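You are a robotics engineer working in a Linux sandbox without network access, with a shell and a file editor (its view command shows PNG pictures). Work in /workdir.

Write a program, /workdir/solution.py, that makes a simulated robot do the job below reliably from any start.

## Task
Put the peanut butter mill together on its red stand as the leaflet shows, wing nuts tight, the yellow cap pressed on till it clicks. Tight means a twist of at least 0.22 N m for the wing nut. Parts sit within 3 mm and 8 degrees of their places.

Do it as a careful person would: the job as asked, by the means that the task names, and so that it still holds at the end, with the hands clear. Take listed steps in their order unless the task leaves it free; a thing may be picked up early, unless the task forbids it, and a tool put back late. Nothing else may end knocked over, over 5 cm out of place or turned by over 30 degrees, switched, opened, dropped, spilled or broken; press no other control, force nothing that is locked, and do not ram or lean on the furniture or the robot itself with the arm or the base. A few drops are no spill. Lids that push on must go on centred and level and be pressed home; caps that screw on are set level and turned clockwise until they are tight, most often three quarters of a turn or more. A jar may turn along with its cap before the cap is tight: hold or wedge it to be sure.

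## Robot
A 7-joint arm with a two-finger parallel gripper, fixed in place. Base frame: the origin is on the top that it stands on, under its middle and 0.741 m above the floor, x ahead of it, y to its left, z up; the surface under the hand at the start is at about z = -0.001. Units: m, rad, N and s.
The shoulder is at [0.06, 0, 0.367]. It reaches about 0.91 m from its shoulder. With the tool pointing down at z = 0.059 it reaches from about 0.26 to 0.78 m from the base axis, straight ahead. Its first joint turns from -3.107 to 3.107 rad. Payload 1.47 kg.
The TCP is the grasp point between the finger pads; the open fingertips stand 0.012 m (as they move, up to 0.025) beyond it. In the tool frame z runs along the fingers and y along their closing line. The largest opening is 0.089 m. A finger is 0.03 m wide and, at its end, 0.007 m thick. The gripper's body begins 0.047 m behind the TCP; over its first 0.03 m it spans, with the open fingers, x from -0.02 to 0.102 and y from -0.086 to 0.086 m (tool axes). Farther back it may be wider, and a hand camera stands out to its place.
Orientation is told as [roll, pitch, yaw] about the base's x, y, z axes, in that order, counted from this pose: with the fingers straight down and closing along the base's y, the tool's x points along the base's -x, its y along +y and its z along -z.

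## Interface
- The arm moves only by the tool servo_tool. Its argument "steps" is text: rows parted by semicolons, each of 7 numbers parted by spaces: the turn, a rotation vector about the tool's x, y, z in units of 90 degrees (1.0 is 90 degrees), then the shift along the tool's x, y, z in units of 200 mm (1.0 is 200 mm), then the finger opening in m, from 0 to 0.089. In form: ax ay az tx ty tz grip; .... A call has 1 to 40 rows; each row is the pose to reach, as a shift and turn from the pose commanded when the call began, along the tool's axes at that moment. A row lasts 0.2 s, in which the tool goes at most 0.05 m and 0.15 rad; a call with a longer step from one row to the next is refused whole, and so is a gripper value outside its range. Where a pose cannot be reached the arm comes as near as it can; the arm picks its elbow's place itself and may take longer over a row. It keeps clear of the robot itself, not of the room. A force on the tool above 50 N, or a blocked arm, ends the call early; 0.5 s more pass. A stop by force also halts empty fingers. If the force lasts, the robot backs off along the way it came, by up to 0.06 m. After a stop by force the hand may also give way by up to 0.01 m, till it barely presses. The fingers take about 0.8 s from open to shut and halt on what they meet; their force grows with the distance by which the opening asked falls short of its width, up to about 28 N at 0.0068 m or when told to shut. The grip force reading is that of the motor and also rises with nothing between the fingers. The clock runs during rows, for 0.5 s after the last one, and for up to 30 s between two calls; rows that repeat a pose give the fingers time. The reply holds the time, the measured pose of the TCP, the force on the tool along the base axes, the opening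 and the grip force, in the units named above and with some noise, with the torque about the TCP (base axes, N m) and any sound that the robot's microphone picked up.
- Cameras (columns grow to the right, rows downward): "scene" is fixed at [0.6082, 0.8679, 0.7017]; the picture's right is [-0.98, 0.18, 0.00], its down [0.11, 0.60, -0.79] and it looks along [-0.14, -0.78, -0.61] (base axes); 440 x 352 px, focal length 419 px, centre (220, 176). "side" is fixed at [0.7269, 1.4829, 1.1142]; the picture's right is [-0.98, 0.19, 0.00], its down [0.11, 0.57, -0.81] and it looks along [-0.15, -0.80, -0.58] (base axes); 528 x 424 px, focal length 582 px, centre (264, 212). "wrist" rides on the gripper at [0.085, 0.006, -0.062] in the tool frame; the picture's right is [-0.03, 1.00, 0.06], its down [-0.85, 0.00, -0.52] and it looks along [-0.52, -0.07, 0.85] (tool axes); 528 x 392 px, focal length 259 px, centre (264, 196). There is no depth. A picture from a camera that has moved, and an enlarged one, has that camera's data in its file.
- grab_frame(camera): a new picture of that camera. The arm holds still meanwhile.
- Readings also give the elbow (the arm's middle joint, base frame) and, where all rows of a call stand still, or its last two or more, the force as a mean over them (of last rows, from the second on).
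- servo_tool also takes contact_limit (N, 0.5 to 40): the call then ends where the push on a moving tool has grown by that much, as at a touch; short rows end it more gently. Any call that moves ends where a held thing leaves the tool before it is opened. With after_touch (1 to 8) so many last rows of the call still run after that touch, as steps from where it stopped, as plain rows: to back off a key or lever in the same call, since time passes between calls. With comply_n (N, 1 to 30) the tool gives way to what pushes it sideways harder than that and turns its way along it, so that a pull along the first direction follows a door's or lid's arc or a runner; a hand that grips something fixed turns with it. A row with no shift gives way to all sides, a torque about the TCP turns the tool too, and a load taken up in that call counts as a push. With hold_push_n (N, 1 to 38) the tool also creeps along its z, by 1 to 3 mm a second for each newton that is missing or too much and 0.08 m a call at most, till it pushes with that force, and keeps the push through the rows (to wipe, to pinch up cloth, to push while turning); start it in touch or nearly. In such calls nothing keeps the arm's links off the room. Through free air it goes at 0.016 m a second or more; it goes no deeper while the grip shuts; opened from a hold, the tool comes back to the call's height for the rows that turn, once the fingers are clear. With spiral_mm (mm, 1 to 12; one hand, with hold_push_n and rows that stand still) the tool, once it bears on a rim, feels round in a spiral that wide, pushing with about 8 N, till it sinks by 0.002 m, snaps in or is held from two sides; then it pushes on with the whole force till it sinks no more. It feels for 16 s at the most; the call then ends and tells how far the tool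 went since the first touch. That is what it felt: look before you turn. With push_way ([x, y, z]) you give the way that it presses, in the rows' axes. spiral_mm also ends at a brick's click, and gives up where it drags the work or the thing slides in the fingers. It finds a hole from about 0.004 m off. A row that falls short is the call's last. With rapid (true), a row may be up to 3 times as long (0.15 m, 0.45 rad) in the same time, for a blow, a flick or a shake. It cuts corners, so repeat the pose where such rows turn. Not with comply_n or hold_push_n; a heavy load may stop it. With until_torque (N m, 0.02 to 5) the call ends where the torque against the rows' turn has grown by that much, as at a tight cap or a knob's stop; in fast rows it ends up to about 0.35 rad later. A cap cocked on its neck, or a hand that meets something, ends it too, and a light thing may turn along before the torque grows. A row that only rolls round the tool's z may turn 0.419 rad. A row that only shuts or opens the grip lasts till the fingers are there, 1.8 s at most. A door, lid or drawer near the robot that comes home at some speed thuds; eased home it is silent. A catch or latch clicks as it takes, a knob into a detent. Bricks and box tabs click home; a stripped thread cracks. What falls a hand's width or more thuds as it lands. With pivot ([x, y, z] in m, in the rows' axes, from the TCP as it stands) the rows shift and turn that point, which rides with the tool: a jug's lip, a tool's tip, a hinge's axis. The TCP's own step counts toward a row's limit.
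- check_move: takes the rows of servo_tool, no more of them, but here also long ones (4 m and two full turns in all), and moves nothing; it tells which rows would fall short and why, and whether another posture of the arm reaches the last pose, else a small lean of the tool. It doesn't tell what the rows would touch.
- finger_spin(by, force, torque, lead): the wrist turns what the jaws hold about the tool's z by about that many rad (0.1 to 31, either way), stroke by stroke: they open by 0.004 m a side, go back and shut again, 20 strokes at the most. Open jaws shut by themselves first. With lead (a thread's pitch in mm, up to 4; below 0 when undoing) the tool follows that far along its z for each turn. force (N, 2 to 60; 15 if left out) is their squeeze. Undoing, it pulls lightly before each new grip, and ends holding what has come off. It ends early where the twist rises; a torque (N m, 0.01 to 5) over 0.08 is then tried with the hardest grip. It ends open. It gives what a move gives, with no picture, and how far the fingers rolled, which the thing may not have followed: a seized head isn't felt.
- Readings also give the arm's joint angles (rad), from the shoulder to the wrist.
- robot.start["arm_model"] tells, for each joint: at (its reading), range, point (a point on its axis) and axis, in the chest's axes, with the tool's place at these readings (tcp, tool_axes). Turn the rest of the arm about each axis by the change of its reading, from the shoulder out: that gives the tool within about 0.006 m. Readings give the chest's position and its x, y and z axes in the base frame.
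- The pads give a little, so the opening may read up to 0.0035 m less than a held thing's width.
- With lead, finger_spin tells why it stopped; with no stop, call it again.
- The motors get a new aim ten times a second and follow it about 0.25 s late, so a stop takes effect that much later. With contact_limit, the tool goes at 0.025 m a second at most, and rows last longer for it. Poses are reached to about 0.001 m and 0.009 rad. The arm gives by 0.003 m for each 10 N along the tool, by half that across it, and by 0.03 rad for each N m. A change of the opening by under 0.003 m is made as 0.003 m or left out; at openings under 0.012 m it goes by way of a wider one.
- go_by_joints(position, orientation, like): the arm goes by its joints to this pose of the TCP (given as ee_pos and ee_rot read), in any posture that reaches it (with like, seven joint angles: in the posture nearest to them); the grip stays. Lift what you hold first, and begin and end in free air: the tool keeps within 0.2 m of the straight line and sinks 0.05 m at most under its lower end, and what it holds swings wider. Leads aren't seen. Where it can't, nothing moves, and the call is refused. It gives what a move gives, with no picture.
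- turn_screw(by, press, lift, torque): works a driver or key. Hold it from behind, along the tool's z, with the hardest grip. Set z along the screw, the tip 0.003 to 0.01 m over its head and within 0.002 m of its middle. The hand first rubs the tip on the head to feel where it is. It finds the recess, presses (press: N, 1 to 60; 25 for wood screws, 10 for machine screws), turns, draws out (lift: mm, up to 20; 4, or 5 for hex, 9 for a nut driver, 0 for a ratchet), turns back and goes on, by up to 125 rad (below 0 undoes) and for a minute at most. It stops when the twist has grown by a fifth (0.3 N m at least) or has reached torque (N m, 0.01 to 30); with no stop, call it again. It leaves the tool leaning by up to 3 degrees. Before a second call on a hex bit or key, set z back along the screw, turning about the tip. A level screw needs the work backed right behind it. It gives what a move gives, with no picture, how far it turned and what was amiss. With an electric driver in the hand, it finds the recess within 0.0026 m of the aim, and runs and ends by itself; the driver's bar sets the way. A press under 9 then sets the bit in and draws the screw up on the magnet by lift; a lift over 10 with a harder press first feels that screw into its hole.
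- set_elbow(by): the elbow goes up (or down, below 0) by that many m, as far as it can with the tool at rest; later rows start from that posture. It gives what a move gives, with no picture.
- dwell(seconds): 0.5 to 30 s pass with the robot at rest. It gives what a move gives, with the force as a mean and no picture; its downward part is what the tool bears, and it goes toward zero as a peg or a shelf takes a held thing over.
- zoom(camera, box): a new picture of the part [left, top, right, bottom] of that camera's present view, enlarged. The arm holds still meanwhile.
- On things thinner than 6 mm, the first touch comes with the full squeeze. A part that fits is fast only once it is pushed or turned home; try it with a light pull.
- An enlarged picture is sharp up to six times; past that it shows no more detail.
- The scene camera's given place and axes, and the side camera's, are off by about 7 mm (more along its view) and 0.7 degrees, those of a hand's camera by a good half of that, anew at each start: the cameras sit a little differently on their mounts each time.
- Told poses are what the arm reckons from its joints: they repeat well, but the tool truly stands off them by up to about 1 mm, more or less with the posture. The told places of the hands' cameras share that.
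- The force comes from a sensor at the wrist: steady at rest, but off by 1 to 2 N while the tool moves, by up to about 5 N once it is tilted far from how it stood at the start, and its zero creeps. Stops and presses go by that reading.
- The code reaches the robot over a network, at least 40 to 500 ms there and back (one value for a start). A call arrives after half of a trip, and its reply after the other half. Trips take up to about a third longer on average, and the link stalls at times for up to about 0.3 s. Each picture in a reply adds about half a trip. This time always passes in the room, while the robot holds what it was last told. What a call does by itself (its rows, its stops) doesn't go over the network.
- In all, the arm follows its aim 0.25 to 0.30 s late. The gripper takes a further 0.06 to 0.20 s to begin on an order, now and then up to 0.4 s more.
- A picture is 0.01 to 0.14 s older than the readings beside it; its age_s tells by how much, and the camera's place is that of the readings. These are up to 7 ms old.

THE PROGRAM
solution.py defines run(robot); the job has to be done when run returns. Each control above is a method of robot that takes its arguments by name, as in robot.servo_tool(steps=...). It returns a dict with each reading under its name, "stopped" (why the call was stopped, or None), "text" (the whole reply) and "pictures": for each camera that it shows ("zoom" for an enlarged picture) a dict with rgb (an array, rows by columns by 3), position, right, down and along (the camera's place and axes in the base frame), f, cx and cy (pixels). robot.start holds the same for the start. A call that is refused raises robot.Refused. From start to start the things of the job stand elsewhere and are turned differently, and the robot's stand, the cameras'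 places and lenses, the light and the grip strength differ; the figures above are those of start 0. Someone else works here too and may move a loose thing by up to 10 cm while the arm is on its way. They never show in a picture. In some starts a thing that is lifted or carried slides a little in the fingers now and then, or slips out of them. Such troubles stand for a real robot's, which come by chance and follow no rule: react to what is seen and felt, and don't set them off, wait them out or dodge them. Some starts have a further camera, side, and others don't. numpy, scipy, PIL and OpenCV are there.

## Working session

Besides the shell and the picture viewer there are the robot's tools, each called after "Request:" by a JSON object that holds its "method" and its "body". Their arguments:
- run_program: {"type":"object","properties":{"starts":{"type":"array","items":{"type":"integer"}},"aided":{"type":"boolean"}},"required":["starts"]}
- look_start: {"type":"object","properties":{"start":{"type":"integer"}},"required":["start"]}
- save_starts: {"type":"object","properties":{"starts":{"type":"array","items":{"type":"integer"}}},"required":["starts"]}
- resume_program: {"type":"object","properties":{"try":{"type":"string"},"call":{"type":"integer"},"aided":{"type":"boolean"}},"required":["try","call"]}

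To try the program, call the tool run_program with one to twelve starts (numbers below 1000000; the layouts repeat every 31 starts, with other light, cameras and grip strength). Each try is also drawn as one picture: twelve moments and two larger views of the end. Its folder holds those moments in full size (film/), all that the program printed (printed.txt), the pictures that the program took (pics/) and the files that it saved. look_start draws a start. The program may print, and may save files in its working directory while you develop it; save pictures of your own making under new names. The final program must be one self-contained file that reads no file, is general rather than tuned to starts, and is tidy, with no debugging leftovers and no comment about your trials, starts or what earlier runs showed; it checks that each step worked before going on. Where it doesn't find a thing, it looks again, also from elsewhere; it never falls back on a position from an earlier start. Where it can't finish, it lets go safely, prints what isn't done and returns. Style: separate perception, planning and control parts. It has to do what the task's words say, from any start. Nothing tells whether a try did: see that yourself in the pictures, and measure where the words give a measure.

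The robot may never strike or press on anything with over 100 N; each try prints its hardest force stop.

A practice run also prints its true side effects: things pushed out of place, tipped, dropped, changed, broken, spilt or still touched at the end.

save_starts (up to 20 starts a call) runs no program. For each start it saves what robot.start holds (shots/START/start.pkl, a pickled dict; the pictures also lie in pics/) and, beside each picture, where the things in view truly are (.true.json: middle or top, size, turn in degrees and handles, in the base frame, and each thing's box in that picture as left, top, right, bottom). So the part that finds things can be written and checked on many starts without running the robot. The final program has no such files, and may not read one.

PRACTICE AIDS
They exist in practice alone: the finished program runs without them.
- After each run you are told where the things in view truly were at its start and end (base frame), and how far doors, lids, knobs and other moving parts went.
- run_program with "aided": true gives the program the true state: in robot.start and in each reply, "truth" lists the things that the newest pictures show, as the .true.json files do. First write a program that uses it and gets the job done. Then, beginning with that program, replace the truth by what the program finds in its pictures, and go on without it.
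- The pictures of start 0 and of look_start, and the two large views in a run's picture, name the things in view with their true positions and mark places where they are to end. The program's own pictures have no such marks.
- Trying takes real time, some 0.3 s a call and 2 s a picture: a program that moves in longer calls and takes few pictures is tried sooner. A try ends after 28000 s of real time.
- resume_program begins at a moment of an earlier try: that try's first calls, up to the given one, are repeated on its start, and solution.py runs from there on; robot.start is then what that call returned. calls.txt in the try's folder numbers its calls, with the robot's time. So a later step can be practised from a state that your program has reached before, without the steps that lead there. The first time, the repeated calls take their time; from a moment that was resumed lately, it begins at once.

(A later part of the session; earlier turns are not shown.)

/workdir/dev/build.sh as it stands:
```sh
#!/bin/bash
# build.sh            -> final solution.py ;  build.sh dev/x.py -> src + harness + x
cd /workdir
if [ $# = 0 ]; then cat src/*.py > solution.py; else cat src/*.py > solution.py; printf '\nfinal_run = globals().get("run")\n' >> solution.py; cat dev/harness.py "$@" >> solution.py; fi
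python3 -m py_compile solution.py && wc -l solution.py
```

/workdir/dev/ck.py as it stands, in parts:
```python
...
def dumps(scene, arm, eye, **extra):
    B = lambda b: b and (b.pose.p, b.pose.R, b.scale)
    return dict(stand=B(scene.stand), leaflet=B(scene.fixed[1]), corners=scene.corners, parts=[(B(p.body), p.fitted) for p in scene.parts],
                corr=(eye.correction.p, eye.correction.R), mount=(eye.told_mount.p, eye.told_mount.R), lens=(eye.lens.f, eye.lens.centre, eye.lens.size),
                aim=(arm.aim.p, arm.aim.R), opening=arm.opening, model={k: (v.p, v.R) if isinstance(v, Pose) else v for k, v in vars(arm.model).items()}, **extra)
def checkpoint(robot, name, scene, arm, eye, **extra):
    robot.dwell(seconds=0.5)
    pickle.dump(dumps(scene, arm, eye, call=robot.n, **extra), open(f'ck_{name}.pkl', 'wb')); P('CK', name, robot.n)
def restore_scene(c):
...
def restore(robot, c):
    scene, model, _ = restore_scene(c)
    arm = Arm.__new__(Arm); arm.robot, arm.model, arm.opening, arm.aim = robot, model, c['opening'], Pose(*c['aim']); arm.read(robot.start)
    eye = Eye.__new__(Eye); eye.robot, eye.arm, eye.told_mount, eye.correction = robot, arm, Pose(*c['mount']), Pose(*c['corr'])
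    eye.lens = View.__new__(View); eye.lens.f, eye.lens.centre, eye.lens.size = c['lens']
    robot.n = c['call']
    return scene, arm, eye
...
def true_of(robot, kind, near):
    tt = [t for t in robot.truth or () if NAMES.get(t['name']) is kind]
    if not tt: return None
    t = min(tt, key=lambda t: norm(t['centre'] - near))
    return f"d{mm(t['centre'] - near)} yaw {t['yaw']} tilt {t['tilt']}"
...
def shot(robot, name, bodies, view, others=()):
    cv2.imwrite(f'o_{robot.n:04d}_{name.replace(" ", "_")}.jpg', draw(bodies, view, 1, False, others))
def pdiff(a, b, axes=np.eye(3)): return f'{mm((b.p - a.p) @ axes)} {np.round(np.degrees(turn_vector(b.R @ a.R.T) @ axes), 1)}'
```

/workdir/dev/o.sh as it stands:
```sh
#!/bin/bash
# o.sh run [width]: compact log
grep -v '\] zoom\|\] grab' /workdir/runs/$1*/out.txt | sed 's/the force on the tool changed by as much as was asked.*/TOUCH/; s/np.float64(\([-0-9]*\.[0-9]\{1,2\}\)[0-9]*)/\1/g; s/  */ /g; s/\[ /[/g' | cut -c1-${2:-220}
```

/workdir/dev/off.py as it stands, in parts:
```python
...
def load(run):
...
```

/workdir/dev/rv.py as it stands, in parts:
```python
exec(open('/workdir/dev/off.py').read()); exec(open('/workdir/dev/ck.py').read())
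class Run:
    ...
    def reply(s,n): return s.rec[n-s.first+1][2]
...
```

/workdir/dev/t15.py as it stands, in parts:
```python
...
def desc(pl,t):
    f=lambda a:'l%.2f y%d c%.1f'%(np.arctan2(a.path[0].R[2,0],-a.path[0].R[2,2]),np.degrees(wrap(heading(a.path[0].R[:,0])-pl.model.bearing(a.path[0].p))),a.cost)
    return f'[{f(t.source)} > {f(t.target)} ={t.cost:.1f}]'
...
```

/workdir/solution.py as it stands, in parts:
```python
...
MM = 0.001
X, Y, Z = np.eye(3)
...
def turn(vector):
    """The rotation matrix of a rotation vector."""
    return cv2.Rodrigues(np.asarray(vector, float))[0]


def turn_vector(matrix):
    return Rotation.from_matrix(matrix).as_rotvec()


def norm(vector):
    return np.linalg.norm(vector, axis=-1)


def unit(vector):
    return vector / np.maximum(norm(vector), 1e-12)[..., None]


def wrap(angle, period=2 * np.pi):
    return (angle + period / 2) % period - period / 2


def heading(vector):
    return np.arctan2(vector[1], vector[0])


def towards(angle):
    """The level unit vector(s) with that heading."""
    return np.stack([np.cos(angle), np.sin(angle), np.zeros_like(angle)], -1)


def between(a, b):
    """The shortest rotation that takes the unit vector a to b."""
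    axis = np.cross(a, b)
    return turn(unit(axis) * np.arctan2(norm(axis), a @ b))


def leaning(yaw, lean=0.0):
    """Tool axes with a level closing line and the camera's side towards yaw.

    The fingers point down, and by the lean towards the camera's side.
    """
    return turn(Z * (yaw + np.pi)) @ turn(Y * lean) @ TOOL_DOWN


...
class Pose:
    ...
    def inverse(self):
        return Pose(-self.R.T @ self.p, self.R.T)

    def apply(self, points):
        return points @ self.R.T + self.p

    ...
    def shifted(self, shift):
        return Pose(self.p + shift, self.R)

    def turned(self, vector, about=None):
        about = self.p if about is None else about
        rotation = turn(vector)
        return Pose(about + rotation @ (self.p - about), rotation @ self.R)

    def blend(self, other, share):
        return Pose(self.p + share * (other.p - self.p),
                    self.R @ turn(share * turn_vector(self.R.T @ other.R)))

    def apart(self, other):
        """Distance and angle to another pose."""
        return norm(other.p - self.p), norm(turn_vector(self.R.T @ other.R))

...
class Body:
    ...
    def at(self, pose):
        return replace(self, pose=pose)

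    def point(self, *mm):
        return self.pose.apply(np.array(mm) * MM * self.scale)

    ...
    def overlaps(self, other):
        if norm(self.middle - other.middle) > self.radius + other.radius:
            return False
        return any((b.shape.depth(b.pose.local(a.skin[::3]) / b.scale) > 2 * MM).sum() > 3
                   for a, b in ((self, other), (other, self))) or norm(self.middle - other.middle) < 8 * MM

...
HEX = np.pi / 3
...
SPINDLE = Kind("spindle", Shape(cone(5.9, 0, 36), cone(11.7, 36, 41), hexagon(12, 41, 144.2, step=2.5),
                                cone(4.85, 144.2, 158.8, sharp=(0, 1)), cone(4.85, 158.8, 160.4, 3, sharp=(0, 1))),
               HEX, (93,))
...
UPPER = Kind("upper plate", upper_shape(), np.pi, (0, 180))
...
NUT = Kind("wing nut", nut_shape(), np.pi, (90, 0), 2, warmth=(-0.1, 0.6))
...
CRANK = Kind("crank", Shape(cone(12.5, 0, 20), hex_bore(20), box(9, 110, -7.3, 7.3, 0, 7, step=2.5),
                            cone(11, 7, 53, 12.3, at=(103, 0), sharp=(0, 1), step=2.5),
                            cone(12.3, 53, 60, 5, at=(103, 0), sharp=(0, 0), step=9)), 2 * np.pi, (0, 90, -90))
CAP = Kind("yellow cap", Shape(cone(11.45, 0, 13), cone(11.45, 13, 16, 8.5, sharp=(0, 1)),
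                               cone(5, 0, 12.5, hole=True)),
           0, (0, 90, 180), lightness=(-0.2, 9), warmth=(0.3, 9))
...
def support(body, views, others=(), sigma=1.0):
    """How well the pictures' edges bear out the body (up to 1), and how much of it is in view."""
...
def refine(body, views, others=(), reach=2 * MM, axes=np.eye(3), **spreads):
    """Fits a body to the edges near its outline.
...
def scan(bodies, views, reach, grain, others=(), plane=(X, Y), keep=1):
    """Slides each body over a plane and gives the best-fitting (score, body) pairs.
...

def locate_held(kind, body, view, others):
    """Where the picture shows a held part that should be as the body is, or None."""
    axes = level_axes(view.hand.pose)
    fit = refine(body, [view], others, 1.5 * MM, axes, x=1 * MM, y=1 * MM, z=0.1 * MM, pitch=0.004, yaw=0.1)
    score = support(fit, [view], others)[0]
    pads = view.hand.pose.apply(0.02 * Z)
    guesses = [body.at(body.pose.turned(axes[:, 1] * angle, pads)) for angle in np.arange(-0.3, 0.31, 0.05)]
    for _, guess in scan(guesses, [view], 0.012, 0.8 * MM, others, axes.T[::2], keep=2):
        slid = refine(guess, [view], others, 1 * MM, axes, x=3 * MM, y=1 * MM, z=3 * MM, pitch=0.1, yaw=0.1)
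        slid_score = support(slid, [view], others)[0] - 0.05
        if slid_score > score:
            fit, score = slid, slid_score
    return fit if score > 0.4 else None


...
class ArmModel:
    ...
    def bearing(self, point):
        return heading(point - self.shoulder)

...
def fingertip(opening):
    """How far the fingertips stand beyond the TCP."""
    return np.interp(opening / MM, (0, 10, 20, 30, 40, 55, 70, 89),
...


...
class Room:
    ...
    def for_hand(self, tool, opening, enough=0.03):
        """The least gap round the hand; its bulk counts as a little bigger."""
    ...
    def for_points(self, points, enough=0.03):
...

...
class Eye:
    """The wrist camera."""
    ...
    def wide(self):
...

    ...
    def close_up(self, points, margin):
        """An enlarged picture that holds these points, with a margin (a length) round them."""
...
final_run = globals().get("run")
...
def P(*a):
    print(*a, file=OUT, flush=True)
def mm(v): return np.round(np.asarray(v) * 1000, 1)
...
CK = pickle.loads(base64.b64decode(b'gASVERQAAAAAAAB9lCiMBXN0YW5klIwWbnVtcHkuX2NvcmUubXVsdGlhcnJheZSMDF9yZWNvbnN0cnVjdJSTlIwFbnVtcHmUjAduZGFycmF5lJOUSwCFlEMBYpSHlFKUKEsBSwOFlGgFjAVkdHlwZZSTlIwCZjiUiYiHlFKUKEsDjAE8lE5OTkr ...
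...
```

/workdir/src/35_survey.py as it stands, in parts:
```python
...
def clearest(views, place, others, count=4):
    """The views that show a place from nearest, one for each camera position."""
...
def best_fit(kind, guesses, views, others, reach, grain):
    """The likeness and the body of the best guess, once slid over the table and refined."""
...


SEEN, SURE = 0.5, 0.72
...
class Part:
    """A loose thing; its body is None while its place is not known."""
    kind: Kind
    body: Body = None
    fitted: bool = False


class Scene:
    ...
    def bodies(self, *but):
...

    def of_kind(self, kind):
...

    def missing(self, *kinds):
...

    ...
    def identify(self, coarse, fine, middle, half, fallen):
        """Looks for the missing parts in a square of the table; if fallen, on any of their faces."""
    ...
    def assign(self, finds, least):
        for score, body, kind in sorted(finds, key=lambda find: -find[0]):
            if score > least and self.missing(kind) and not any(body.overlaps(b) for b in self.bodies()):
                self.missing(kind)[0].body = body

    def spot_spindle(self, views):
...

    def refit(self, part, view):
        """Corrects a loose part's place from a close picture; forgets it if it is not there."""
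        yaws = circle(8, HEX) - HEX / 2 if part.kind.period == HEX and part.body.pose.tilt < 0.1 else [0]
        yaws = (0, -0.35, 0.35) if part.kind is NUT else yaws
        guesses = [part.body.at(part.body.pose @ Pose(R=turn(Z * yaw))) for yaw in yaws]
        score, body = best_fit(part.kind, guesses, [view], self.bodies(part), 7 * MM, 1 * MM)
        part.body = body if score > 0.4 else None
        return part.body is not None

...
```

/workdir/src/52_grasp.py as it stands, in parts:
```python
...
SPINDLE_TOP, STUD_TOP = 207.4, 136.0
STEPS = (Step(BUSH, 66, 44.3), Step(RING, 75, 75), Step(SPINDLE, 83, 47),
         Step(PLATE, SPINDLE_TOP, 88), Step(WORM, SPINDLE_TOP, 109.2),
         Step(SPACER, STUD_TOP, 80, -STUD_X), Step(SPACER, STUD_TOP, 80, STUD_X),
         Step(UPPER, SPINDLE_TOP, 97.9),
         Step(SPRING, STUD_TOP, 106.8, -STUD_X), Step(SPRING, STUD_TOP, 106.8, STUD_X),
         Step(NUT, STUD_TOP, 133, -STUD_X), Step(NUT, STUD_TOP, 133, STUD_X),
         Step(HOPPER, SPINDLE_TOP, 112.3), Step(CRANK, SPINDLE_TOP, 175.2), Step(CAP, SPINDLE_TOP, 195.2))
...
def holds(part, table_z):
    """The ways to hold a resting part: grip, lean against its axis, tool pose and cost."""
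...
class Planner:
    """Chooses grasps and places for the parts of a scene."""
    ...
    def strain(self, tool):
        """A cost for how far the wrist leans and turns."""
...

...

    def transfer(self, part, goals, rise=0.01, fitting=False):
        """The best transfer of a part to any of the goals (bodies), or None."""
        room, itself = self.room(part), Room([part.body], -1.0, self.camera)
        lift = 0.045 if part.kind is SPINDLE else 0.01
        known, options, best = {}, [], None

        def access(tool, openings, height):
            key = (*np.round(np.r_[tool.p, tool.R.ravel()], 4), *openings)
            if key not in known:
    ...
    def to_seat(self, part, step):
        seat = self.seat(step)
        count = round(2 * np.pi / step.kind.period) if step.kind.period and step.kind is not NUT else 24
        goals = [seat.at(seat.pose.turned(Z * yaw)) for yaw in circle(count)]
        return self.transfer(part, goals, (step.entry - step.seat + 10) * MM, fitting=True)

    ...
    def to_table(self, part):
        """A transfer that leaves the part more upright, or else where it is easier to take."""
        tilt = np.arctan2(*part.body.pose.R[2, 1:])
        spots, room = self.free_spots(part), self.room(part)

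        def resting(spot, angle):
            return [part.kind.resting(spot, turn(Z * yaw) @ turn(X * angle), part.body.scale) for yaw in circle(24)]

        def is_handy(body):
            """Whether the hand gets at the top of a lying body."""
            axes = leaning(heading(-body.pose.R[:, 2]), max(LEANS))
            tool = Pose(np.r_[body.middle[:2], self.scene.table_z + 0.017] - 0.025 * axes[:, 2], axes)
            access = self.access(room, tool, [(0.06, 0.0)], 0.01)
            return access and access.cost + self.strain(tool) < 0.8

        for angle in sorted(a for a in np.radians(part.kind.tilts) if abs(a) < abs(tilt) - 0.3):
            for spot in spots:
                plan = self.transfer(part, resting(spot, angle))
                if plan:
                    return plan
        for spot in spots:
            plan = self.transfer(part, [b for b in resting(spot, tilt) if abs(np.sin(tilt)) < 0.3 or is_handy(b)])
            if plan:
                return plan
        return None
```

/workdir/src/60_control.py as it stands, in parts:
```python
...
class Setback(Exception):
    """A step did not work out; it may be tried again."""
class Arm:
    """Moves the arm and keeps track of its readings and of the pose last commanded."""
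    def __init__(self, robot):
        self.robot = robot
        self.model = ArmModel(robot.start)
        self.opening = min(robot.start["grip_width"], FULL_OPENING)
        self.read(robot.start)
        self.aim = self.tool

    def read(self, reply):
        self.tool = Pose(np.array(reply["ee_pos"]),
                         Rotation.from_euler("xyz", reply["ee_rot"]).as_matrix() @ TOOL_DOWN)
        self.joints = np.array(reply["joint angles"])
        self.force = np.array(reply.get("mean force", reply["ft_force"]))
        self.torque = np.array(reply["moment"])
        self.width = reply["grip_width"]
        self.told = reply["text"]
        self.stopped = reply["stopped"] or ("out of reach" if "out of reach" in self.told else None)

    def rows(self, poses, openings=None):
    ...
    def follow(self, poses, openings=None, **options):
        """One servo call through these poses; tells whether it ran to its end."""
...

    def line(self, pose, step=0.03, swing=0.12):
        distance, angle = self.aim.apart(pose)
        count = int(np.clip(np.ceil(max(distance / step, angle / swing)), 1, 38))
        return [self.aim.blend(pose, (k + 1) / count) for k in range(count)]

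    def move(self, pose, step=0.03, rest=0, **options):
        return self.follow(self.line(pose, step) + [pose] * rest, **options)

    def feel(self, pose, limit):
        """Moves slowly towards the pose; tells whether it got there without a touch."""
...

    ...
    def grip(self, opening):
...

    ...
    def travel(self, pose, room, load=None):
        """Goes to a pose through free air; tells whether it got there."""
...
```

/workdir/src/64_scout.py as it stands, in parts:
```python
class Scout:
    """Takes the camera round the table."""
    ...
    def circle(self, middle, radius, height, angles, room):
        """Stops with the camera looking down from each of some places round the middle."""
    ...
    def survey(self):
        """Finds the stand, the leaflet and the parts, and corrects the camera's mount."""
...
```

View /workdir/v/a.png

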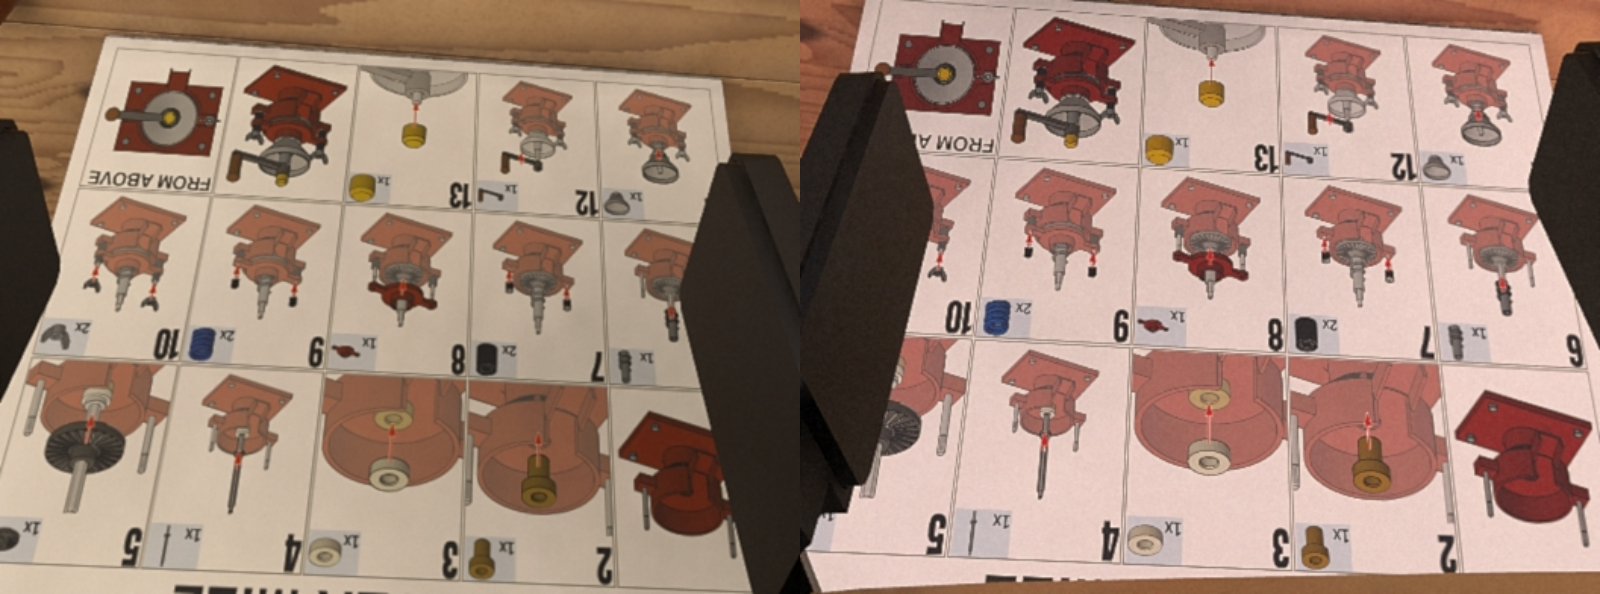

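```bash
cd /workdir && grep -h -i -o '.\{0,60\}\(thud\|click\|sound\|heard\|left the\).\{0,120\}' runs/*/out.txt | sort | uniq | head; grep -h -o 'stopped.*' runs/*/out.txt | sed 's/[0-9.]\+/N/g' | sort | uniq -c | sort -rn | cut -c1-330 | head -12; python3 - <<'E'
import pickle
f=open('/workdir/runs/017_start13/rec.pkl','rb')
for i in range(30):
    n,k,r=pickle.load(f)
    if i in (1,20): print(n,list(r)); print(r['text'][:900])
E
dev/o.sh 012 160 | grep -v '^ \[' | head -60
```

```text
 260.8] F [ 0.  -0.2  0.2] M [ 0.03 -0.01  0.  ] w 21.5 0.1 heard: thud | stops so far: 2, the hardest at 50 N
: 2, the hardest at 50 N | stopped in row 2: the held thing left the tool; the commanded pose is now the measured one
     43 stopped in row N: the force on the tool changed by as much as was asked; the commanded pose now lies on the row's line, as far along as the tool got
      2 stopped: the force on the tool passed its limit at N N (the readings are from after the stop); the commanded pose is now the measured one
      2 stopped in row N: the force on the tool passed its limit at N N (the readings are from after the stop); the commanded pose is now the measured one
      1 stopped in row N: the held thing left the tool; the commanded pose is now the measured one
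servo_tool ['stopped', 'text', 'time_s', 'ee_pos', 'ee_rot', 'ft_force', 'mean force', 'moment', 'grip_width', 'grasp_force', 'joint angles', 'elbow', "joints allow a turn about the tool's z of", 'chest position', 'chest axes', 'truth', 'pictures']
time_s: 161.0
ee_pos: [0.6017, 0.2573, 0.2155]
ee_rot: [-3.063, 1.571, 1.698]
ft_force: [0.0, -2.0, -1.0]
mean force: [0.03, -2.04, -1.01]
moment: [0.13, -0.09, -0.03]
grip_width: 0.0139
grasp_force: 0.0
joint angles: [-0.344, 0.923, 0.464, 1.7, 1.283, 1.326, -2.515]
elbow: [0.315, -0.0659, 0.506]
joints allow a turn about the tool's z of: [5.585, -0.524]
chest position: [-0.0, -0.0002, 0.3671]
chest axes: [[1.0, 0.0, 0.0], [0.0, 1.0, 0.0], [0.0, 0.0, 1.0]]
servo_tool ['stopped', 'text', 'time_s', 'ee_pos', 'ee_rot', 'ft_force', 'moment', 'grip_width', 'grasp_force', 'joint angles', 'elbow', "joints allow a turn about the tool's z of", 'chest position', 'chest axes', 'truth', 'pictures']
time_s: 248.9
ee_pos: [0.6008, 0.2756, 0.1609]
ee_rot: [0.003, 0.0, -3.076]
ft_force: [0.3, 0.2, 0.0]
moment: [0.02, -0.15, -0.01]
grip_width: 0.0035
grasp_force: 26.0
joint angles: [0.915, 0.735, -0.559, 1.602, 0.454, 0.937, 0.134]
elbow: [0.222, 0.1651, 0.5539]
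joints allow a turn about the tool's z of: [3.142, -4.014]
chest position: [-0.0, -0.0002, 0.3671]
chest axes: [[1.0, 0.0, -0.0001], [0.0, 1.0, 0.0], [0.0001, 0.0, 1.0]]
===== brass bush
refit [-0.8 0.4 0. ] [0. 0. -0.] d[-0. -0.2 0.3] yaw 76.0 tilt 0
width 30.2 grasp err [0. -0.5 -0.3] [-0.1 0.2 0.1]
inhand [0.1 0.5 -0. ] [0. -0.2 0.1] (0.92, 0.95) d[0.2 0.5 -0.3] yaw 77.0 tilt 0
host [0.4 0.2 -0. ] [0. 0. 0.] (0.92, 0.11)
off [0. -0.9 24.3]
gap [-0.4 -0.4 -0.4] rise 20.5
after [-0.4 -0.3 0. ] [0. 0. 0.] (0.96, 0.90) d[-0.1 0.2 -0.4] yaw 77.0 tilt 0
CK 1 77
===== white ring
refit [-0.2 0.2 0. ] [0. 0. 0.] d[-0.3 -0.8 0. ] yaw -115.0 tilt 0
width 30.2 grasp err [-0.2 -0.4 -0.3] [0.1 -0.1 -0.1]
inhand [0.3 0.3 -0. ] [-0. -0. 0.] (0.87, 0.90) d[-0.4 0. 0. ] yaw -129.0 tilt 0
host [0.5 -0.1 -0. ] [0. 0. 0.] (0.85, 0.04)
off [-0.1 -0.1 4.3]
gap [-0.6 -0.3 -0.3] rise 0.0
after [-0.2 -0.5 0. ] [0. 0. 0.] (0.91, 1.0) d[-0.1 0.2 0.3] yaw -126.0 tilt 0
CK 2 98
===== spindle
refit [-0.4 0. 0. ] [0. 0. 1.5] d[0. -0. 0.5] yaw -93.0 tilt 0
width 11.3 grasp err [-0.2 0.2 -0.2] [0.1 -0. 0.2]
inhand [-0.3 -0.2 0. ] [0. 0.1 1.8] (0.66, 0.85) d[-0.3 0.5 0.6] yaw -119.0 tilt 1
host [0.3 0.2 -0. ] [0. 0. 0.] (0.84, 0.16)
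off [-0.2 0.3 37.9]
gap [-1.1 -0. 0. ] rise 33.9
after [0.5 -0.3 -0. ] [0. 0. 0.9] (0.81, 0.93) d[-1.2 0.2 -0.1] yaw -119.0 tilt 0
CK 3 117
===== toothed plate
refit [-0.3 0.2 0. ] [0. 0. -1.1] d[-0.1 -0.3 -0.2] yaw -96.0 tilt 0
width 26.4 grasp err [0.1 0.1 -0.3] [0. 0.1 -0.1]
Traceback (most recent call last):
 File "solution.py", line 1693, in run
 try: main(r)
 ~~~~^^^
 File "solution.py", line 1748, in main
 F.go(clear, part); arm.move(hover.shifted(.01 * Z), rest=2); ax = level_axes(arm.tool)
 ~~~~^^^^^^^^^^^^^
 File "solution.py", line 1605, in go
 raise Setback("the arm did not get through")
<run_path>.Setback: the arm did not get through
```

```bash
cd /workdir && python3 - <<'E'
import re
def sub(f,a,b,n=1):
    s=open(f).read(); assert a in s,(f,a); open(f,'w').write(s.replace(a,b) if n==0 else s.replace(a,b,n))
sub('src/52_grasp.py','STUD_TOP, 133,','STUD_TOP, 131.2,',0)
sub('src/52_grasp.py','(step.entry - step.seat + 10) * MM','((step.entry - step.seat) * seat.scale + 16) * MM')
sub('src/52_grasp.py','if abs(a) < abs(tilt) - 0.3):','if abs(a) < abs(tilt) - 0.3 and part.kind is not NUT):')
sub('src/52_grasp.py','def transfer(self, part, goals, rise=0.01,','def transfer(self, part, goals, rise=0.016,')
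sub('src/60_control.py','''        self.told = reply["text"]
        self.stopped = reply["stopped"] or ("out of reach" if "out of reach" in self.told else None)
''','''        self.clicks += "click" in reply["text"]
        self.stopped = reply["stopped"] or ("out of reach" if "out of reach" in reply["text"] else None)

    @property
    def is_holding(self):
        return self.width > self.opening + 2 * MM
''')
sub('src/60_control.py','''        self.read(robot.start)
        self.aim''','''        self.clicks = 0
        self.read(robot.start)
        self.aim''')
sub('dev/ck.py',"arm.read(robot.start)","arm.clicks = 0; arm.read(robot.start)")
E
cat >> src/52_grasp.py <<'E'
E
python3 - <<'E'
f='/workdir/src/52_grasp.py'; s=open(f).read().rstrip('\n')
s+='''

    def from_above(self, part, tips, yaws):
        """The best way for shut, upright fingers to that point on a fitted part, or None."""
        room = self.room(part)
        tools = [Pose(tips + fingertip(0) * Z, leaning(yaw)) for yaw in yaws]
        ways = [self.access(room, tool, [(0.0, 0.0)], 0.008) for tool in tools]
        return min(filter(None, ways), key=lambda way: way.cost + self.strain(way.path[0]), default=None)


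'''
open(f,'w').write(s)

f='/workdir/src/35_survey.py'; s=open(f).read()
i=s.index('    def refit(self, part, view):')
s=s[:i]+'''    def forget(self, part):
        if part.body:
            part.lost_at.append(part.body.middle)
        part.body = None

    def refit(self, part, view):
        """Corrects a loose part's place from a close picture; forgets it if it is not there."""
        yaws = circle(8, HEX) - HEX / 2 if part.kind.period == HEX and part.body.pose.tilt < 0.1 else [0]
        yaws = (0, -0.35, 0.35) if part.kind is NUT else yaws
        guesses = [part.body.at(part.body.pose @ Pose(R=turn(Z * yaw))) for yaw in yaws]
        score, body = best_fit(part.kind, guesses, [view], self.bodies(part), 7 * MM, 1 * MM)
        if score > 0.4:
            part.body = body
        else:
            self.forget(part)
        return part.body is not None

    def review(self, views):
        """Forgets the loose parts that the views show to be gone."""
        for part in self.parts:
            near = part.body and not part.fitted and clearest(views, part.body.middle, self.bodies(part))
            if near and support(part.body, near, self.bodies(part))[1] > 0.5:
                if best_fit(part.kind, [part.body], near, self.bodies(part), 3 * MM, 1.5 * MM)[0] < 0.35:
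                    self.forget(part)

    def spot_seated(self, part, seat, views):
        """Looks for a part about its seat; it counts as fitted if it is there."""
        yaws = circle(12, np.pi) if part.kind is NUT else [0]
        guesses = [seat.at(seat.pose.turned(Z * yaw)) for yaw in yaws]
        score, body = best_fit(part.kind, guesses, views, self.bodies(part), 6 * MM, 1 * MM)
        part.body = body if score > 0.4 else seat
        part.fitted = score > 0.4 and norm(body.pose.p - seat.pose.p) < 2.5 * MM
        if score <= 0.4:
            self.forget(part)


'''
s=s.replace('''    fitted: bool = False
''','''    fitted: bool = False
    lost_at: list = field(default_factory=list)
''')
s=s.replace('''            if score > least and self.missing(kind) and not any(body.overlaps(b) for b in self.bodies()):
                self.missing(kind)[0].body = body
''','''            for part in self.missing(kind)[:1]:
                doubted = any(norm(place - body.middle) < 0.012 for place in part.lost_at)
                if score > (SURE if doubted else least) and not any(body.overlaps(b) for b in self.bodies()):
                    part.body = body
''')
open(f,'w').write(s)

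f='/workdir/src/64_scout.py'; s=open(f).read().rstrip('\n')
s+='''

    def search(self, scene, part, room):
        """Looks for a missing part: round the place where it was lost, then all over the table."""
        rounds = [(place, 0.1, 0.4, (-2.1, 0, 2.1), 0.25) for place in part.lost_at[-1:]]
        rounds += [(scene.stand.pose.p, 0.25, 0.5, (-2.7, -1.8, -0.9, 0, 0.9, 1.8, 2.7), 0.65)]
        for place, radius, height, angles, half in rounds:
            wides, quarters = [], []
            span = np.clip(self.arm.model.span(place), 0.3, 0.6)
            middle = self.arm.model.shoulder + span * towards(self.arm.model.bearing(place))
            for _ in self.circle(np.r_[middle[:2], scene.table_z], radius, height, angles, room):
                wides.append(self.eye.wide())
                quarters += self.eye.quarters()
            scene.review(quarters)
            for fallen in (False, True):
                scene.identify(wides, quarters, place, half, fallen)
                if part.body:
                    return
        raise Setback(f"the {part.kind.name} is not to be seen")


'''
open(f,'w').write(s)
E
cat > src/37_inhand.py <<'E'
# =============================================================================
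# Perception: the part in the hand, and its place on the mill
# =============================================================================

def level_axes(tool):
    """Towards the camera's side, along the closing line, and up."""
    across = unit(tool.R[:, 1] * [1, 1, 0])
    return np.column_stack([np.cross(across, Z), across, Z])


def locate_held(body, view, others):
    """Where the picture shows a held part that should be as the body is, or None."""
    axes = level_axes(view.hand.pose)
    pads = view.hand.pose.apply(0.02 * Z)
    tipped = [body.at(body.pose.turned(axes[:, 1] * angle, pads)) for angle in np.arange(-0.3, 0.31, 0.05)]
    fits = [(0.0, refine(body, [view], others, 1.5 * MM, axes, x=1 * MM, y=1 * MM, yaw=0.1))]
    for doubt, guesses, pitch in ((0.03, [body], 0.001), (0.08, tipped, 0.1)):
        for _, guess in scan(guesses, [view], 0.012, 0.8 * MM, others, axes.T[::2], keep=2):
            fits.append((doubt, refine(guess, [view], others, 1 * MM, axes,
                                       x=3 * MM, y=1 * MM, z=3 * MM, pitch=pitch, yaw=0.1)))
    score, fit = max(((support(fit, [view], others)[0] - doubt, fit) for doubt, fit in fits),
                     key=lambda pair: pair[0])
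    return fit if score > 0.35 else None


def locate_host(host, view, others):
    """By how much the picture shows the stand or the spindle to be off its known place."""
    fit = refine(host, [view], others, 1.5 * MM, x=1 * MM, y=1 * MM)
    return (fit.pose.p - host.pose.p) * (support(fit, [view], others)[0] > 0.5)


E
cat > src/66_fitter.py <<'E'
class Hand:
    """Takes parts, carries them and sets them down."""

    def __init__(self, arm, eye, planner):
        self.arm, self.eye, self.planner, self.scene = arm, eye, planner, planner.scene
        self.part = self.plan = self.load = None

    @property
    def held(self):
        """The held part's body, where it is now."""
        return self.load.at(self.arm.tool @ self.load.pose)

    def check(self, arrived):
        if self.load and not self.arm.is_holding:
            raise Setback(f"the {self.part.kind.name} slipped out of the fingers")
        if not arrived:
            raise Setback("the arm did not get through")

    def go(self, pose):
        distance, angle = self.arm.aim.apart(pose)
        if distance < 0.012 and angle < 0.06:
            self.check(self.arm.move(pose))
        else:
            self.check(self.arm.travel(pose, self.planner.room(self.part), self.load))

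    def approach(self, part, make_plan):
        """Goes over the part and looks at it closely; gives the transfer that suits it, or None."""
        for _ in range(4):
            plan = make_plan()
            if not plan:
                return None
            self.arm.grip(plan.source.opening)
            self.go(plan.source.path[-1])
            before = part.body.pose
            if not self.scene.refit(part, self.eye.close_up(part.body.skin, 0.012)):
                raise Setback(f"the {part.kind.name} is not where it was")
            shift, angle = before.apart(part.body.pose)
            if shift < 4 * MM and angle < 0.05:
                change = part.body.pose @ before.inverse()
                plan.source.path = [change @ pose for pose in plan.source.path]
                return plan
        raise Setback(f"the {part.kind.name} does not keep still")

    def take(self, part, plan):
        arm, (grasp, risen, clear) = self.arm, plan.source.path
        near = risen.blend(clear, 0.25)
        if not (arm.move(near) and arm.follow(arm.line(risen, grasp) + [grasp], contact_limit=5)):
            arm.follow(arm.line(near, clear))
            raise Setback(f"the fingers met something over the {part.kind.name}")
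        arm.grip(plan.width - 8 * MM)
        if abs(arm.width - plan.width) > 4 * MM or not arm.is_holding:
            arm.grip(plan.source.opening)
            arm.follow(arm.line(risen, clear))
            raise Setback(f"the {part.kind.name} is not between the fingers")
        self.part, self.plan, self.load = part, plan, part.body.at(arm.tool.inverse() @ part.body.pose)
        self.check(arm.follow(arm.line(risen, clear, step=0.015)))

    def look(self):
        """Looks how the part lies between the fingers."""
        view = self.eye.close_up(self.held.skin, 0.01)
        body = locate_held(self.held, view, self.scene.bodies(self.part))
        if body:
            self.load = body.at(self.arm.tool.inverse() @ body.pose)

    def bring(self, access):
        """Takes the held part to just over where it goes."""
        _, hover, clear = access.path
        self.go(clear)
        self.check(self.arm.move(hover, rest=2))
        self.look()

    def aim_for(self, goal):
        """The pose to command so that the held part is at the goal (a pose)."""
        pose, period = self.held.pose, self.part.kind.period
        rotation = between(pose.R[:, 2], goal.R[:, 2])
        if period and self.part.kind is not NUT:
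            twist = turn_vector(goal.R @ (rotation @ pose.R).T) @ goal.R[:, 2]
            rotation = turn(goal.R[:, 2] * wrap(twist, period)) @ rotation
        axes = rotation @ self.arm.tool.R
        return Pose(goal.p - axes @ self.load.pose.p, axes)

    def release(self, access):
        """Opens, and leaves by the way of that access."""
        arm, (contact, risen, clear) = self.arm, access.path
        self.part.body = self.held
        self.part = self.load = None
        arm.grip(access.opening)
        up = Pose(np.r_[arm.aim.p[:2], max(risen.p[2], arm.aim.p[2])], arm.aim.R)
        self.check(arm.follow(arm.line(up, up.shifted(clear.p - risen.p))))

    def set_down(self, access, goal):
        """Puts the held part on the table, as the goal lies."""
        self.bring(access)
        aim = self.aim_for(goal.pose)
        self.check(self.arm.move(Pose(np.r_[aim.p[:2], self.arm.aim.p[2]], aim.R), rest=1))
        self.arm.feel(aim.shifted(-5 * MM * Z), 2.5)
        self.check(True)
        self.release(access)

    def recover(self):
        """Gets the hand free after a setback; a part that it still holds goes back to where it lay."""
        if self.load and self.arm.is_holding:
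            self.rise()
            self.set_down(self.plan.source, self.part.body)
        elif self.load:
            self.part.body = self.held
            self.scene.forget(self.part)
            self.part = self.load = None
        self.rise()

    def rise(self):
        """Goes straight up until there is room round the hand and what it holds."""
        arm, room = self.arm, self.planner.room(self.part)
        for height in np.arange(0, 0.2, 0.01):
            pose = arm.aim.shifted(height * Z)
            points = pose.apply(self.load.skin if self.load else fingertip(arm.width) * Z[None])
            if min(room.for_hand(pose, arm.width), room.for_points(points), points[:, 2].min() - room.table_z) > 0.015:
                break
        if height:
            arm.move(pose, 0.01, contact_limit=20)


PROBES = [np.array(probe) for probe in (
    (1, 0), (-1, 0), (0, 1), (0, -1), (1, 1), (-1, -1), (1, -1), (-1, 1), (2, 0), (-2, 0), (0, 2), (0, -2))]
NUT_END, NUT_PITCH = 122.5, 1.25
WING_OPENING = 14 * MM
TIGHT = 0.32


class Fitter:
    """Puts parts on the mill and makes them fast."""

    def __init__(self, hand):
        self.hand, self.arm, self.eye = hand, hand.arm, hand.eye
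        self.planner, self.scene = hand.planner, hand.scene

    def find_mouth(self, step, goal):
        """The goal's pose, set over the hole, stud or spindle as the camera sees it from here."""
        stand, hand = self.scene.stand, self.hand
        host = self.scene.of_kind(SPINDLE)[0].body if step.entry == SPINDLE_TOP else stand
        view = self.eye.close_up(stand.point(step.x, 0, step.entry), 0.03)
        others = [body for body in self.scene.bodies(hand.part) if body is not host] + [hand.held]
        return goal.pose.shifted((host.pose.p - stand.pose.p) * [1, 1, 0] + locate_host(host, view, others))

    def lower(self, aim, limit):
        """Feels down to a little beyond the aim; gives the height over it at which the part bears."""
        self.arm.feel(aim.shifted(-6 * MM * Z), limit)
        self.hand.check(True)
        return self.arm.tool.p[2] - aim.p[2]

    def work_in(self, step, aim, seat):
        """Lowers the held part; where it bears too early it tries again a little to the side."""
        arm = self.arm
        limit, slack = (2.5, 2.5 * MM) if step.kind is NUT else (5, 5 * MM)
        twists = (0.07, -0.07) if step.kind.period == HEX or step.kind is CRANK else \
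            (0.015, -0.015) if step.kind is UPPER else ()
        gap = self.lower(aim, limit)
        while gap > slack:
            push = unit(arm.force[:2]) * (norm(arm.force[:2]) > 1.5)
            tries = [aim.shifted(np.r_[probe, 0] * MM) for probe in sorted(PROBES, key=lambda p: norm(p - push))]
            tries[1:1] = [aim.turned(Z * twist, seat.p) for twist in twists]
            for other in tries:
                lifted = other.shifted((gap + 2.5 * MM) * Z)
                self.hand.check(arm.follow([Pose(np.r_[arm.aim.p[:2], lifted.p[2]], arm.aim.R)] * 2 + [lifted] * 2))
                before, gap = gap, self.lower(other, limit)
                if gap < max(slack, before - 2 * MM):
                    aim = other
                    break
            else:
                return False
        return True

    def insert(self, step):
        """Puts the held part in its place, lets go, and looks whether it sits."""
        arm, hand, part, plan = self.arm, self.hand, self.hand.part, self.hand.plan
        hand.bring(plan.target)
        seat = self.find_mouth(step, plan.goal)
        aim = hand.aim_for(seat)
        hand.check(arm.move(aim.shifted(((step.entry - step.seat) * self.scene.scale + 5) * MM * Z), rest=2))
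        if not self.work_in(step, aim, seat):
            raise Setback(f"the {part.kind.name} does not go down to its seat")
        hand.release(plan.target)
        self.scene.spot_seated(part, plan.goal, [self.eye.close_up(plan.goal.skin, 0.01)])
        if not part.fitted:
            raise Setback(f"the {part.kind.name} is not seen in its seat")

    def tighten(self, nut):
        """Screws a wing nut down by half turns until it is tight."""
        arm, hand, stand = self.arm, self.hand, self.scene.stand
        last = arm.model.bearing(nut.body.pose.p) - np.pi / 2

        def on_wings(yaw, height):
            tips = stand.point(0, 0, max(height + 13, STUD_TOP + 1.5))[2]
            return Pose(np.r_[nut.body.pose.p[:2], tips + fingertip(4 * MM)], leaning(yaw))

        height = (nut.body.pose.p - stand.pose.p)[2] / stand.scale / MM
        arm.grip(WING_OPENING)
        hand.go(on_wings(last + (nut.body.pose.yaw - last) % np.pi, height).shifted(0.07 * Z))
        self.scene.spot_seated(nut, nut.body, [self.eye.close_up(nut.body.skin, 0.01)])
        if not nut.fitted:
            raise Setback("the wing nut is not on its stud")
        yaw = last + (nut.body.pose.yaw - last) % np.pi
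        for _ in range(30):
            grasp = on_wings(yaw, height)
            over = grasp.shifted(0.013 * Z)
            back = [Pose(over.p, leaning(a)) for a in np.linspace(yaw + wrap(arm.aim.yaw - last - np.pi / 2) + last + np.pi / 2 - yaw, yaw, 9)]
            hand.check(arm.follow(arm.line(back[0]) + back[1:] + [over, grasp, grasp], contact_limit=6))
            arm.grip(0)
            if not 2 * MM < arm.width < 6 * MM:
                arm.grip(WING_OPENING)
                raise Setback("the wing nut's wings are not between the fingers")
            count = int((yaw - last) / (0.26 if height > NUT_END + 2 else 0.1)) + 1
            free = arm.follow([Pose(grasp.p, leaning(a)) for a in np.linspace(yaw, last, count + 1)[1:]], until_torque=0.1)
            if not free:
                for _ in range(20):
                    if arm.torque[2] > TIGHT:
                        break
                    arm.follow([arm.aim.turned(-Z * 0.03)] * 3)
            tight = arm.torque[2] > TIGHT
            height = max(NUT_END, height - NUT_PITCH * (yaw - last) / (2 * np.pi))
            nut.body = nut.body.at(Pose(np.r_[nut.body.pose.p[:2], stand.point(0, 0, height)[2]], turn(Z * arm.tool.yaw)))
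            arm.grip(WING_OPENING)
            if tight:
                hand.check(arm.move(arm.aim.shifted(0.09 * Z)))
                return
            yaw = last + np.pi
        raise Setback("the wing nut does not get tight")

    def press(self, cap):
        """Presses on the cap with shut fingers until it clicks."""
        arm, hand, clicks = self.arm, self.hand, self.arm.clicks
        access = self.planner.from_above(cap, cap.body.point(0, 0, 16), circle(12))
        if not access:
            raise Setback("there is no room to press on the cap")
        top, risen, clear = access.path
        arm.grip(0)
        hand.go(clear)
        hand.check(arm.move(risen.shifted(6 * MM * Z), rest=1))
        arm.feel(top.shifted(-4 * MM * Z), 3)
        for push in (12, 20, 28, 34, 38, 38):
            if arm.clicks == clicks:
                arm.follow([arm.aim] * 8, hold_push_n=push)
        hand.check(arm.follow(arm.line(risen, clear)))
        if arm.clicks == clicks:
            raise Setback("the cap has not clicked")


E
cat > src/70_job.py <<'E'
# =============================================================================
# The job
# =============================================================================

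class Job:
    """Works through the leaflet's steps."""

    def __init__(self, robot):
        self.arm = Arm(robot)
        self.eye = Eye(robot, self.arm)
        self.scout = Scout(self.arm, self.eye)
        self.placed = {}

    def prepare(self):
        self.scene = self.scout.survey()
        self.planner = Planner(self.arm.model, self.scene, self.eye.mount)
        self.hand = Hand(self.arm, self.eye, self.planner)
        self.fitter = Fitter(self.hand)

    def place(self, step):
        """Brings a part to the step's seat, by way of the table if it needs another grip."""
        hand, planner = self.hand, self.planner
        part = min((p for p in self.scene.of_kind(step.kind) if not p.fitted), key=lambda p: not p.body)
        self.placed[step] = part
        if not part.body:
            self.scout.search(self.scene, part, planner.room())
        for _ in range(4):
            plan = hand.approach(part, lambda: planner.to_seat(part, step))
            if plan:
                hand.take(part, plan)
                return self.fitter.insert(step)
            plan = hand.approach(part, lambda: planner.to_table(part))
            if not plan:
                break
            hand.take(part, plan)
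            hand.set_down(plan.target, plan.goal)
        raise Setback(f"there is no way to take the {part.kind.name}")

    def do(self, step):
        if step not in self.placed or not self.placed[step].fitted:
            self.place(step)
        if step.kind is NUT:
            self.fitter.tighten(self.placed[step])
        if step.kind is CAP:
            self.fitter.press(self.placed[step])

    def persist(self, step):
        """Tries a step until it works; tells whether it did."""
        for attempt in range(6):
            try:
                if attempt:
                    self.hand.recover()
                self.do(step)
                return True
            except Setback as setback:
                print(f"Setback: {setback}.")
        return False


def run(robot):
    job = Job(robot)
    job.prepare()
    left = list(itertools.dropwhile(job.persist, STEPS))
    job.hand.recover()
    print("Not done: " + ", ".join(step.kind.name for step in left) if left else "The mill is put together.")
E
python3 - <<'E'
def sub(f,a,b,n=1):
    s=open(f).read(); assert a in s,(f,a); open(f,'w').write(s.replace(a,b) if n==0 else s.replace(a,b,n))
sub('/workdir/src/60_control.py','''    def line(self, pose, step=0.03, swing=0.12):
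        distance, angle = self.aim.apart(pose)
        count = int(np.clip(np.ceil(max(distance / step, angle / swing)), 1, 38))
        return [self.aim.blend(pose, (k + 1) / count) for k in range(count)]

    def move(self, pose, step=0.03, rest=0, **options):
        return self.follow(self.line(pose, step) + [pose] * rest, **options)
''','''    def line(self, *corners, step=0.03):
        """Poses in short steps from the present aim through the corners."""
        poses = []
        for a, b in zip((self.aim, *corners), corners):
            distance, angle = a.apart(b)
            count = int(np.clip(np.ceil(max(distance / step, angle / 0.12)), 1, 36 // len(corners)))
            poses += [a.blend(b, (k + 1) / count) for k in range(count)]
        return poses

    def move(self, pose, step=0.03, rest=0, **options):
        return self.follow(self.line(pose, step=step) + [pose] * rest, **options)
''')
E
cat > dev/e13.py <<'E'
def spy(robot, job):
    import builtins
    global print
    print = lambda *a, **k: builtins.print(*a, **k) if 'file' in k else (P('PRINT', *a), builtins.print(f'[{robot.n}]', *a))
    def wrap_(cls, name, after=None, before=None):
        f = getattr(cls, name) if cls else globals()[name]
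        def g(*a, **k):
            s = before(*a, **k) if before else None
            r = f(*a, **k)
            if after:
                try: after(r, s, *a, **k)
                except Exception: P('SPYERR', traceback.format_exc()[-300:])
            return r
        setattr(cls, name, g) if cls else globals().__setitem__(name, g)
    def ck(name):
        pickle.dump(dumps(job.scene, job.arm, job.eye, call=robot.n, k=name), open(f'ck_{name}.pkl', 'wb'))
    def b_do(s, step):
        k = STEPS.index(step); P('=====', k, step.kind.name, 'call', robot.n)
        if not os.path.exists(f'ck_{k}.pkl'): robot.dwell(seconds=0.5); ck(k)
    wrap_(Job, 'do', before=b_do)
    def a_refit(r, b0, s, part, view):
        b = part.body or b0; P('refit', r, pdiff(b0.pose, b.pose), np.round(support(b, [view], s.bodies(part)), 2), true_of(robot, part.kind, b.middle))
        if not r: shot(robot, 'refit', [b], view)
    wrap_(Scene, 'refit', a_refit, lambda s, part, view: part.body)
    def desc(t):
        f = lambda a: 'l%.2f y%d c%.1f' % (np.arctan2(a.path[0].R[2, 0], -a.path[0].R[2, 2]), np.degrees(wrap(heading(a.path[0].R[:, 1]) + np.pi / 2 - job.arm.model.bearing(a.path[0].p))), a.cost)
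        return f'[{f(t.source)} > {f(t.target)} ={t.cost:.1f}] w{mm(t.width)}'
    wrap_(Hand, 'take', before=lambda s, part, plan: P('take', desc(plan)))
    def a_held(r, _, body, view, others, *more):
        b = r or body; P('inhand', bool(r), pdiff(body.pose, b.pose, level_axes(view.hand.pose)), np.round(support(b, [view], others), 2), true_of(robot, job.hand.part.kind, b.middle)); shot(robot, 'held', [b], view, others)
        pickle.dump((robot.n, job.hand.part.kind.name, body.pose.p, body.pose.R, body.scale), open('held.pkl', 'ab'))
    wrap_(None, 'locate_held', a_held)
    def a_host(r, _, host, view, others):
        b = host.at(host.pose.shifted(r)); P('host', mm(r @ level_axes(view.hand.pose)), np.round(support(b, [view], others), 2)); shot(robot, 'host', [b], view, others)
    wrap_(None, 'locate_host', a_host)
    wrap_(Fitter, 'lower', lambda r, _, s, aim, *a: P('gap', mm(r), mm(s.arm.tool.p - aim.p)[:2], true_of(robot, s.hand.part.kind, s.hand.held.middle)))
    def a_seated(r, _, s, part, seat, views):
        b = part.body or seat; P('seated', part.fitted, pdiff(seat.pose, b.pose), np.round(support(b, views, s.bodies(part)), 2), true_of(robot, part.kind, seat.middle)); shot(robot, 'after', [b], views[0], s.bodies(part))
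    wrap_(Scene, 'spot_seated', a_seated)
    def report(*a, **k):
        for p in job.scene.parts if hasattr(job, 'scene') else ():
            if not p.body: P('MISSING', p.kind.name)
    def a_search(r, _, s, scene, part, *more): P('found', mm(part.body.middle), np.degrees(part.body.pose.tilt), true_of(robot, part.kind, part.body.middle)); report()
    wrap_(Scout, 'search', a_search, lambda *a: P('SEARCH'))
    wrap_(Job, 'prepare', lambda *a: (report(), P('scale', job.scene.scale, 'stand', mm(job.scene.stand.pose.p), np.degrees(job.scene.stand.pose.yaw))))
def main(robot):
    global Job
    if 'CK' in globals():
        job = Job.__new__(Job); job.scene, job.arm, job.eye = restore(robot, CK); job.scout = Scout(job.arm, job.eye); job.placed = {}
        job.scout.survey = lambda: job.scene
        keep = Job.persist; Job.persist = lambda s, step: STEPS.index(step) < CK['k'] or keep(s, step)
    else: job = Job(robot)
    spy(robot, job); cls = Job; Job = lambda robot: job
    try: final_run(robot)
    finally:
        pickle.dump(dumps(job.scene, job.arm, job.eye, call=robot.n), open('ck_end.pkl', 'wb'))
E
dev/build.sh dev/ck.py dev/e13.py; python3 -m pyflakes solution.py 2>/dev/null | head; OMP_NUM_THREADS=1 V=1 python3 dev/t15.py runs/010_start19
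```

```text
2108 solution.py
runs/010_start19 22 s
  brass bush [l0.00 y-3 c0.0 > l0.00 y6 c0.0 =0.5] 1s
  white ring [l0.00 y0 c0.1 > l0.00 y6 c0.0 =0.7] 1s
  spindle [l0.00 y0 c0.3 > l0.00 y-23 c0.0 =0.3] 1s
  toothed plate [l0.67 y-1 c0.0 > l0.67 y-38 c0.3 =1.3] 3s
  feed worm [l-0.20 y-5 c0.1 > l-0.20 y21 c0.0 =0.5] 3s
  black spacer [l0.80 y56 c0.0 > l0.80 y8 c0.4 =1.0] 3s
  black spacer [l0.00 y-6 c0.0 > l0.00 y5 c0.0 =0.0] 1s
  upper plate [l0.80 y-59 c0.0 > l0.80 y-38 c0.0 =1.0] 2s
  blue spring [l0.00 y-2 c0.4 > l0.00 y-7 c0.0 =0.5] 2s
  blue spring [l0.00 y-1 c0.1 > l0.00 y5 c0.0 =0.3] 1s
  wing nut [l-0.40 y38 c0.0 > l1.17 y101 c0.2 =0.9] 1s
  wing nut [l0.00 y-110 c0.0 > l1.57 y16 c0.0 =0.5] 1s
  hopper [l0.00 y0 c0.0 > l0.00 y1 c0.0 =0.4] 1s
  crank [l0.00 y34 c0.2 > l0.00 y-38 c0.0 =1.5] 1s
  yellow cap [l0.00 y-2 c0.0 > l0.00 y6 c0.0 =0.4] 1s
```

```bash
cd /workdir && cat > dev/ed.py <<'E'
def sub(f,a,b,n=1):
    f='/workdir/'+f; s=open(f).read(); assert a in s,(f,a); open(f,'w').write(s.replace(a,b) if n==0 else s.replace(a,b,n))
def between_(f,a,b,new):
    """replace from marker a up to (not including) marker b (None = end)"""
    f='/workdir/'+f; s=open(f).read(); i=s.index(a); j=len(s) if b is None else s.index(b,i+1); open(f,'w').write(s[:i]+new+s[j:])
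E
python3 - <<'E'
exec(open('/workdir/dev/ed.py').read())
F='src/66_fitter.py'
sub(F,'''        hand.go(on_wings(last + (nut.body.pose.yaw - last) % np.pi, height).shifted(0.07 * Z))
''','''        now = last + (nut.body.pose.yaw - last) % np.pi
        hand.go(on_wings(now, height).shifted(0.07 * Z))
''')
sub(F,'np.linspace(yaw + wrap(arm.aim.yaw - last - np.pi / 2) + last + np.pi / 2 - yaw, yaw, 9)','np.linspace(now, yaw, 9)')
sub(F,'            yaw = last + np.pi\n','            now, yaw = last, last + np.pi\n')
sub(F,'arm.torque[2] > TIGHT','abs(arm.torque[2]) > TIGHT',0)
sub(F,'            now, yaw = last, last + np.pi\n','            now, yaw = last + np.pi / 2 + wrap(arm.aim.yaw - last - np.pi / 2), last + np.pi\n')
E
dev/build.sh dev/ck.py dev/e13.py
```

```text
2109 solution.py
```

Request:
{"method": "run_program", "body": {"starts": [44,48,50,56,61,38], "aided": true}}

```text
start 44: the simulator could not run this start; take another

start 48: the simulator could not run this start; take another

start 50: the simulator could not run this start; take another

start 56: the simulator could not run this start; take another

start 61: the simulator could not run this start; take another

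start 38: the simulator could not run this start; take another
```

```bash
cd /workdir; ls runs | tail -8; ls runs/018* 2>/dev/null | head -30; df -h . | tail -1; du -sh runs
```

```text
016_start19
017_start13
018_start38
018_start44
018_start48
018_start50
018_start56
018_start61
runs/018_start38:
out.txt
pics
printed.txt
rec.pkl
solution.py

runs/018_start44:
out.txt
pics
printed.txt
rec.pkl
solution.py

runs/018_start48:
out.txt
pics
printed.txt
rec.pkl
solution.py

runs/018_start50:
out.txt
pics
printed.txt
rec.pkl
solution.py

runs/018_start56:
out.txt
/dev/vda        252G  2.5G   79G   3% /
916M	runs
```

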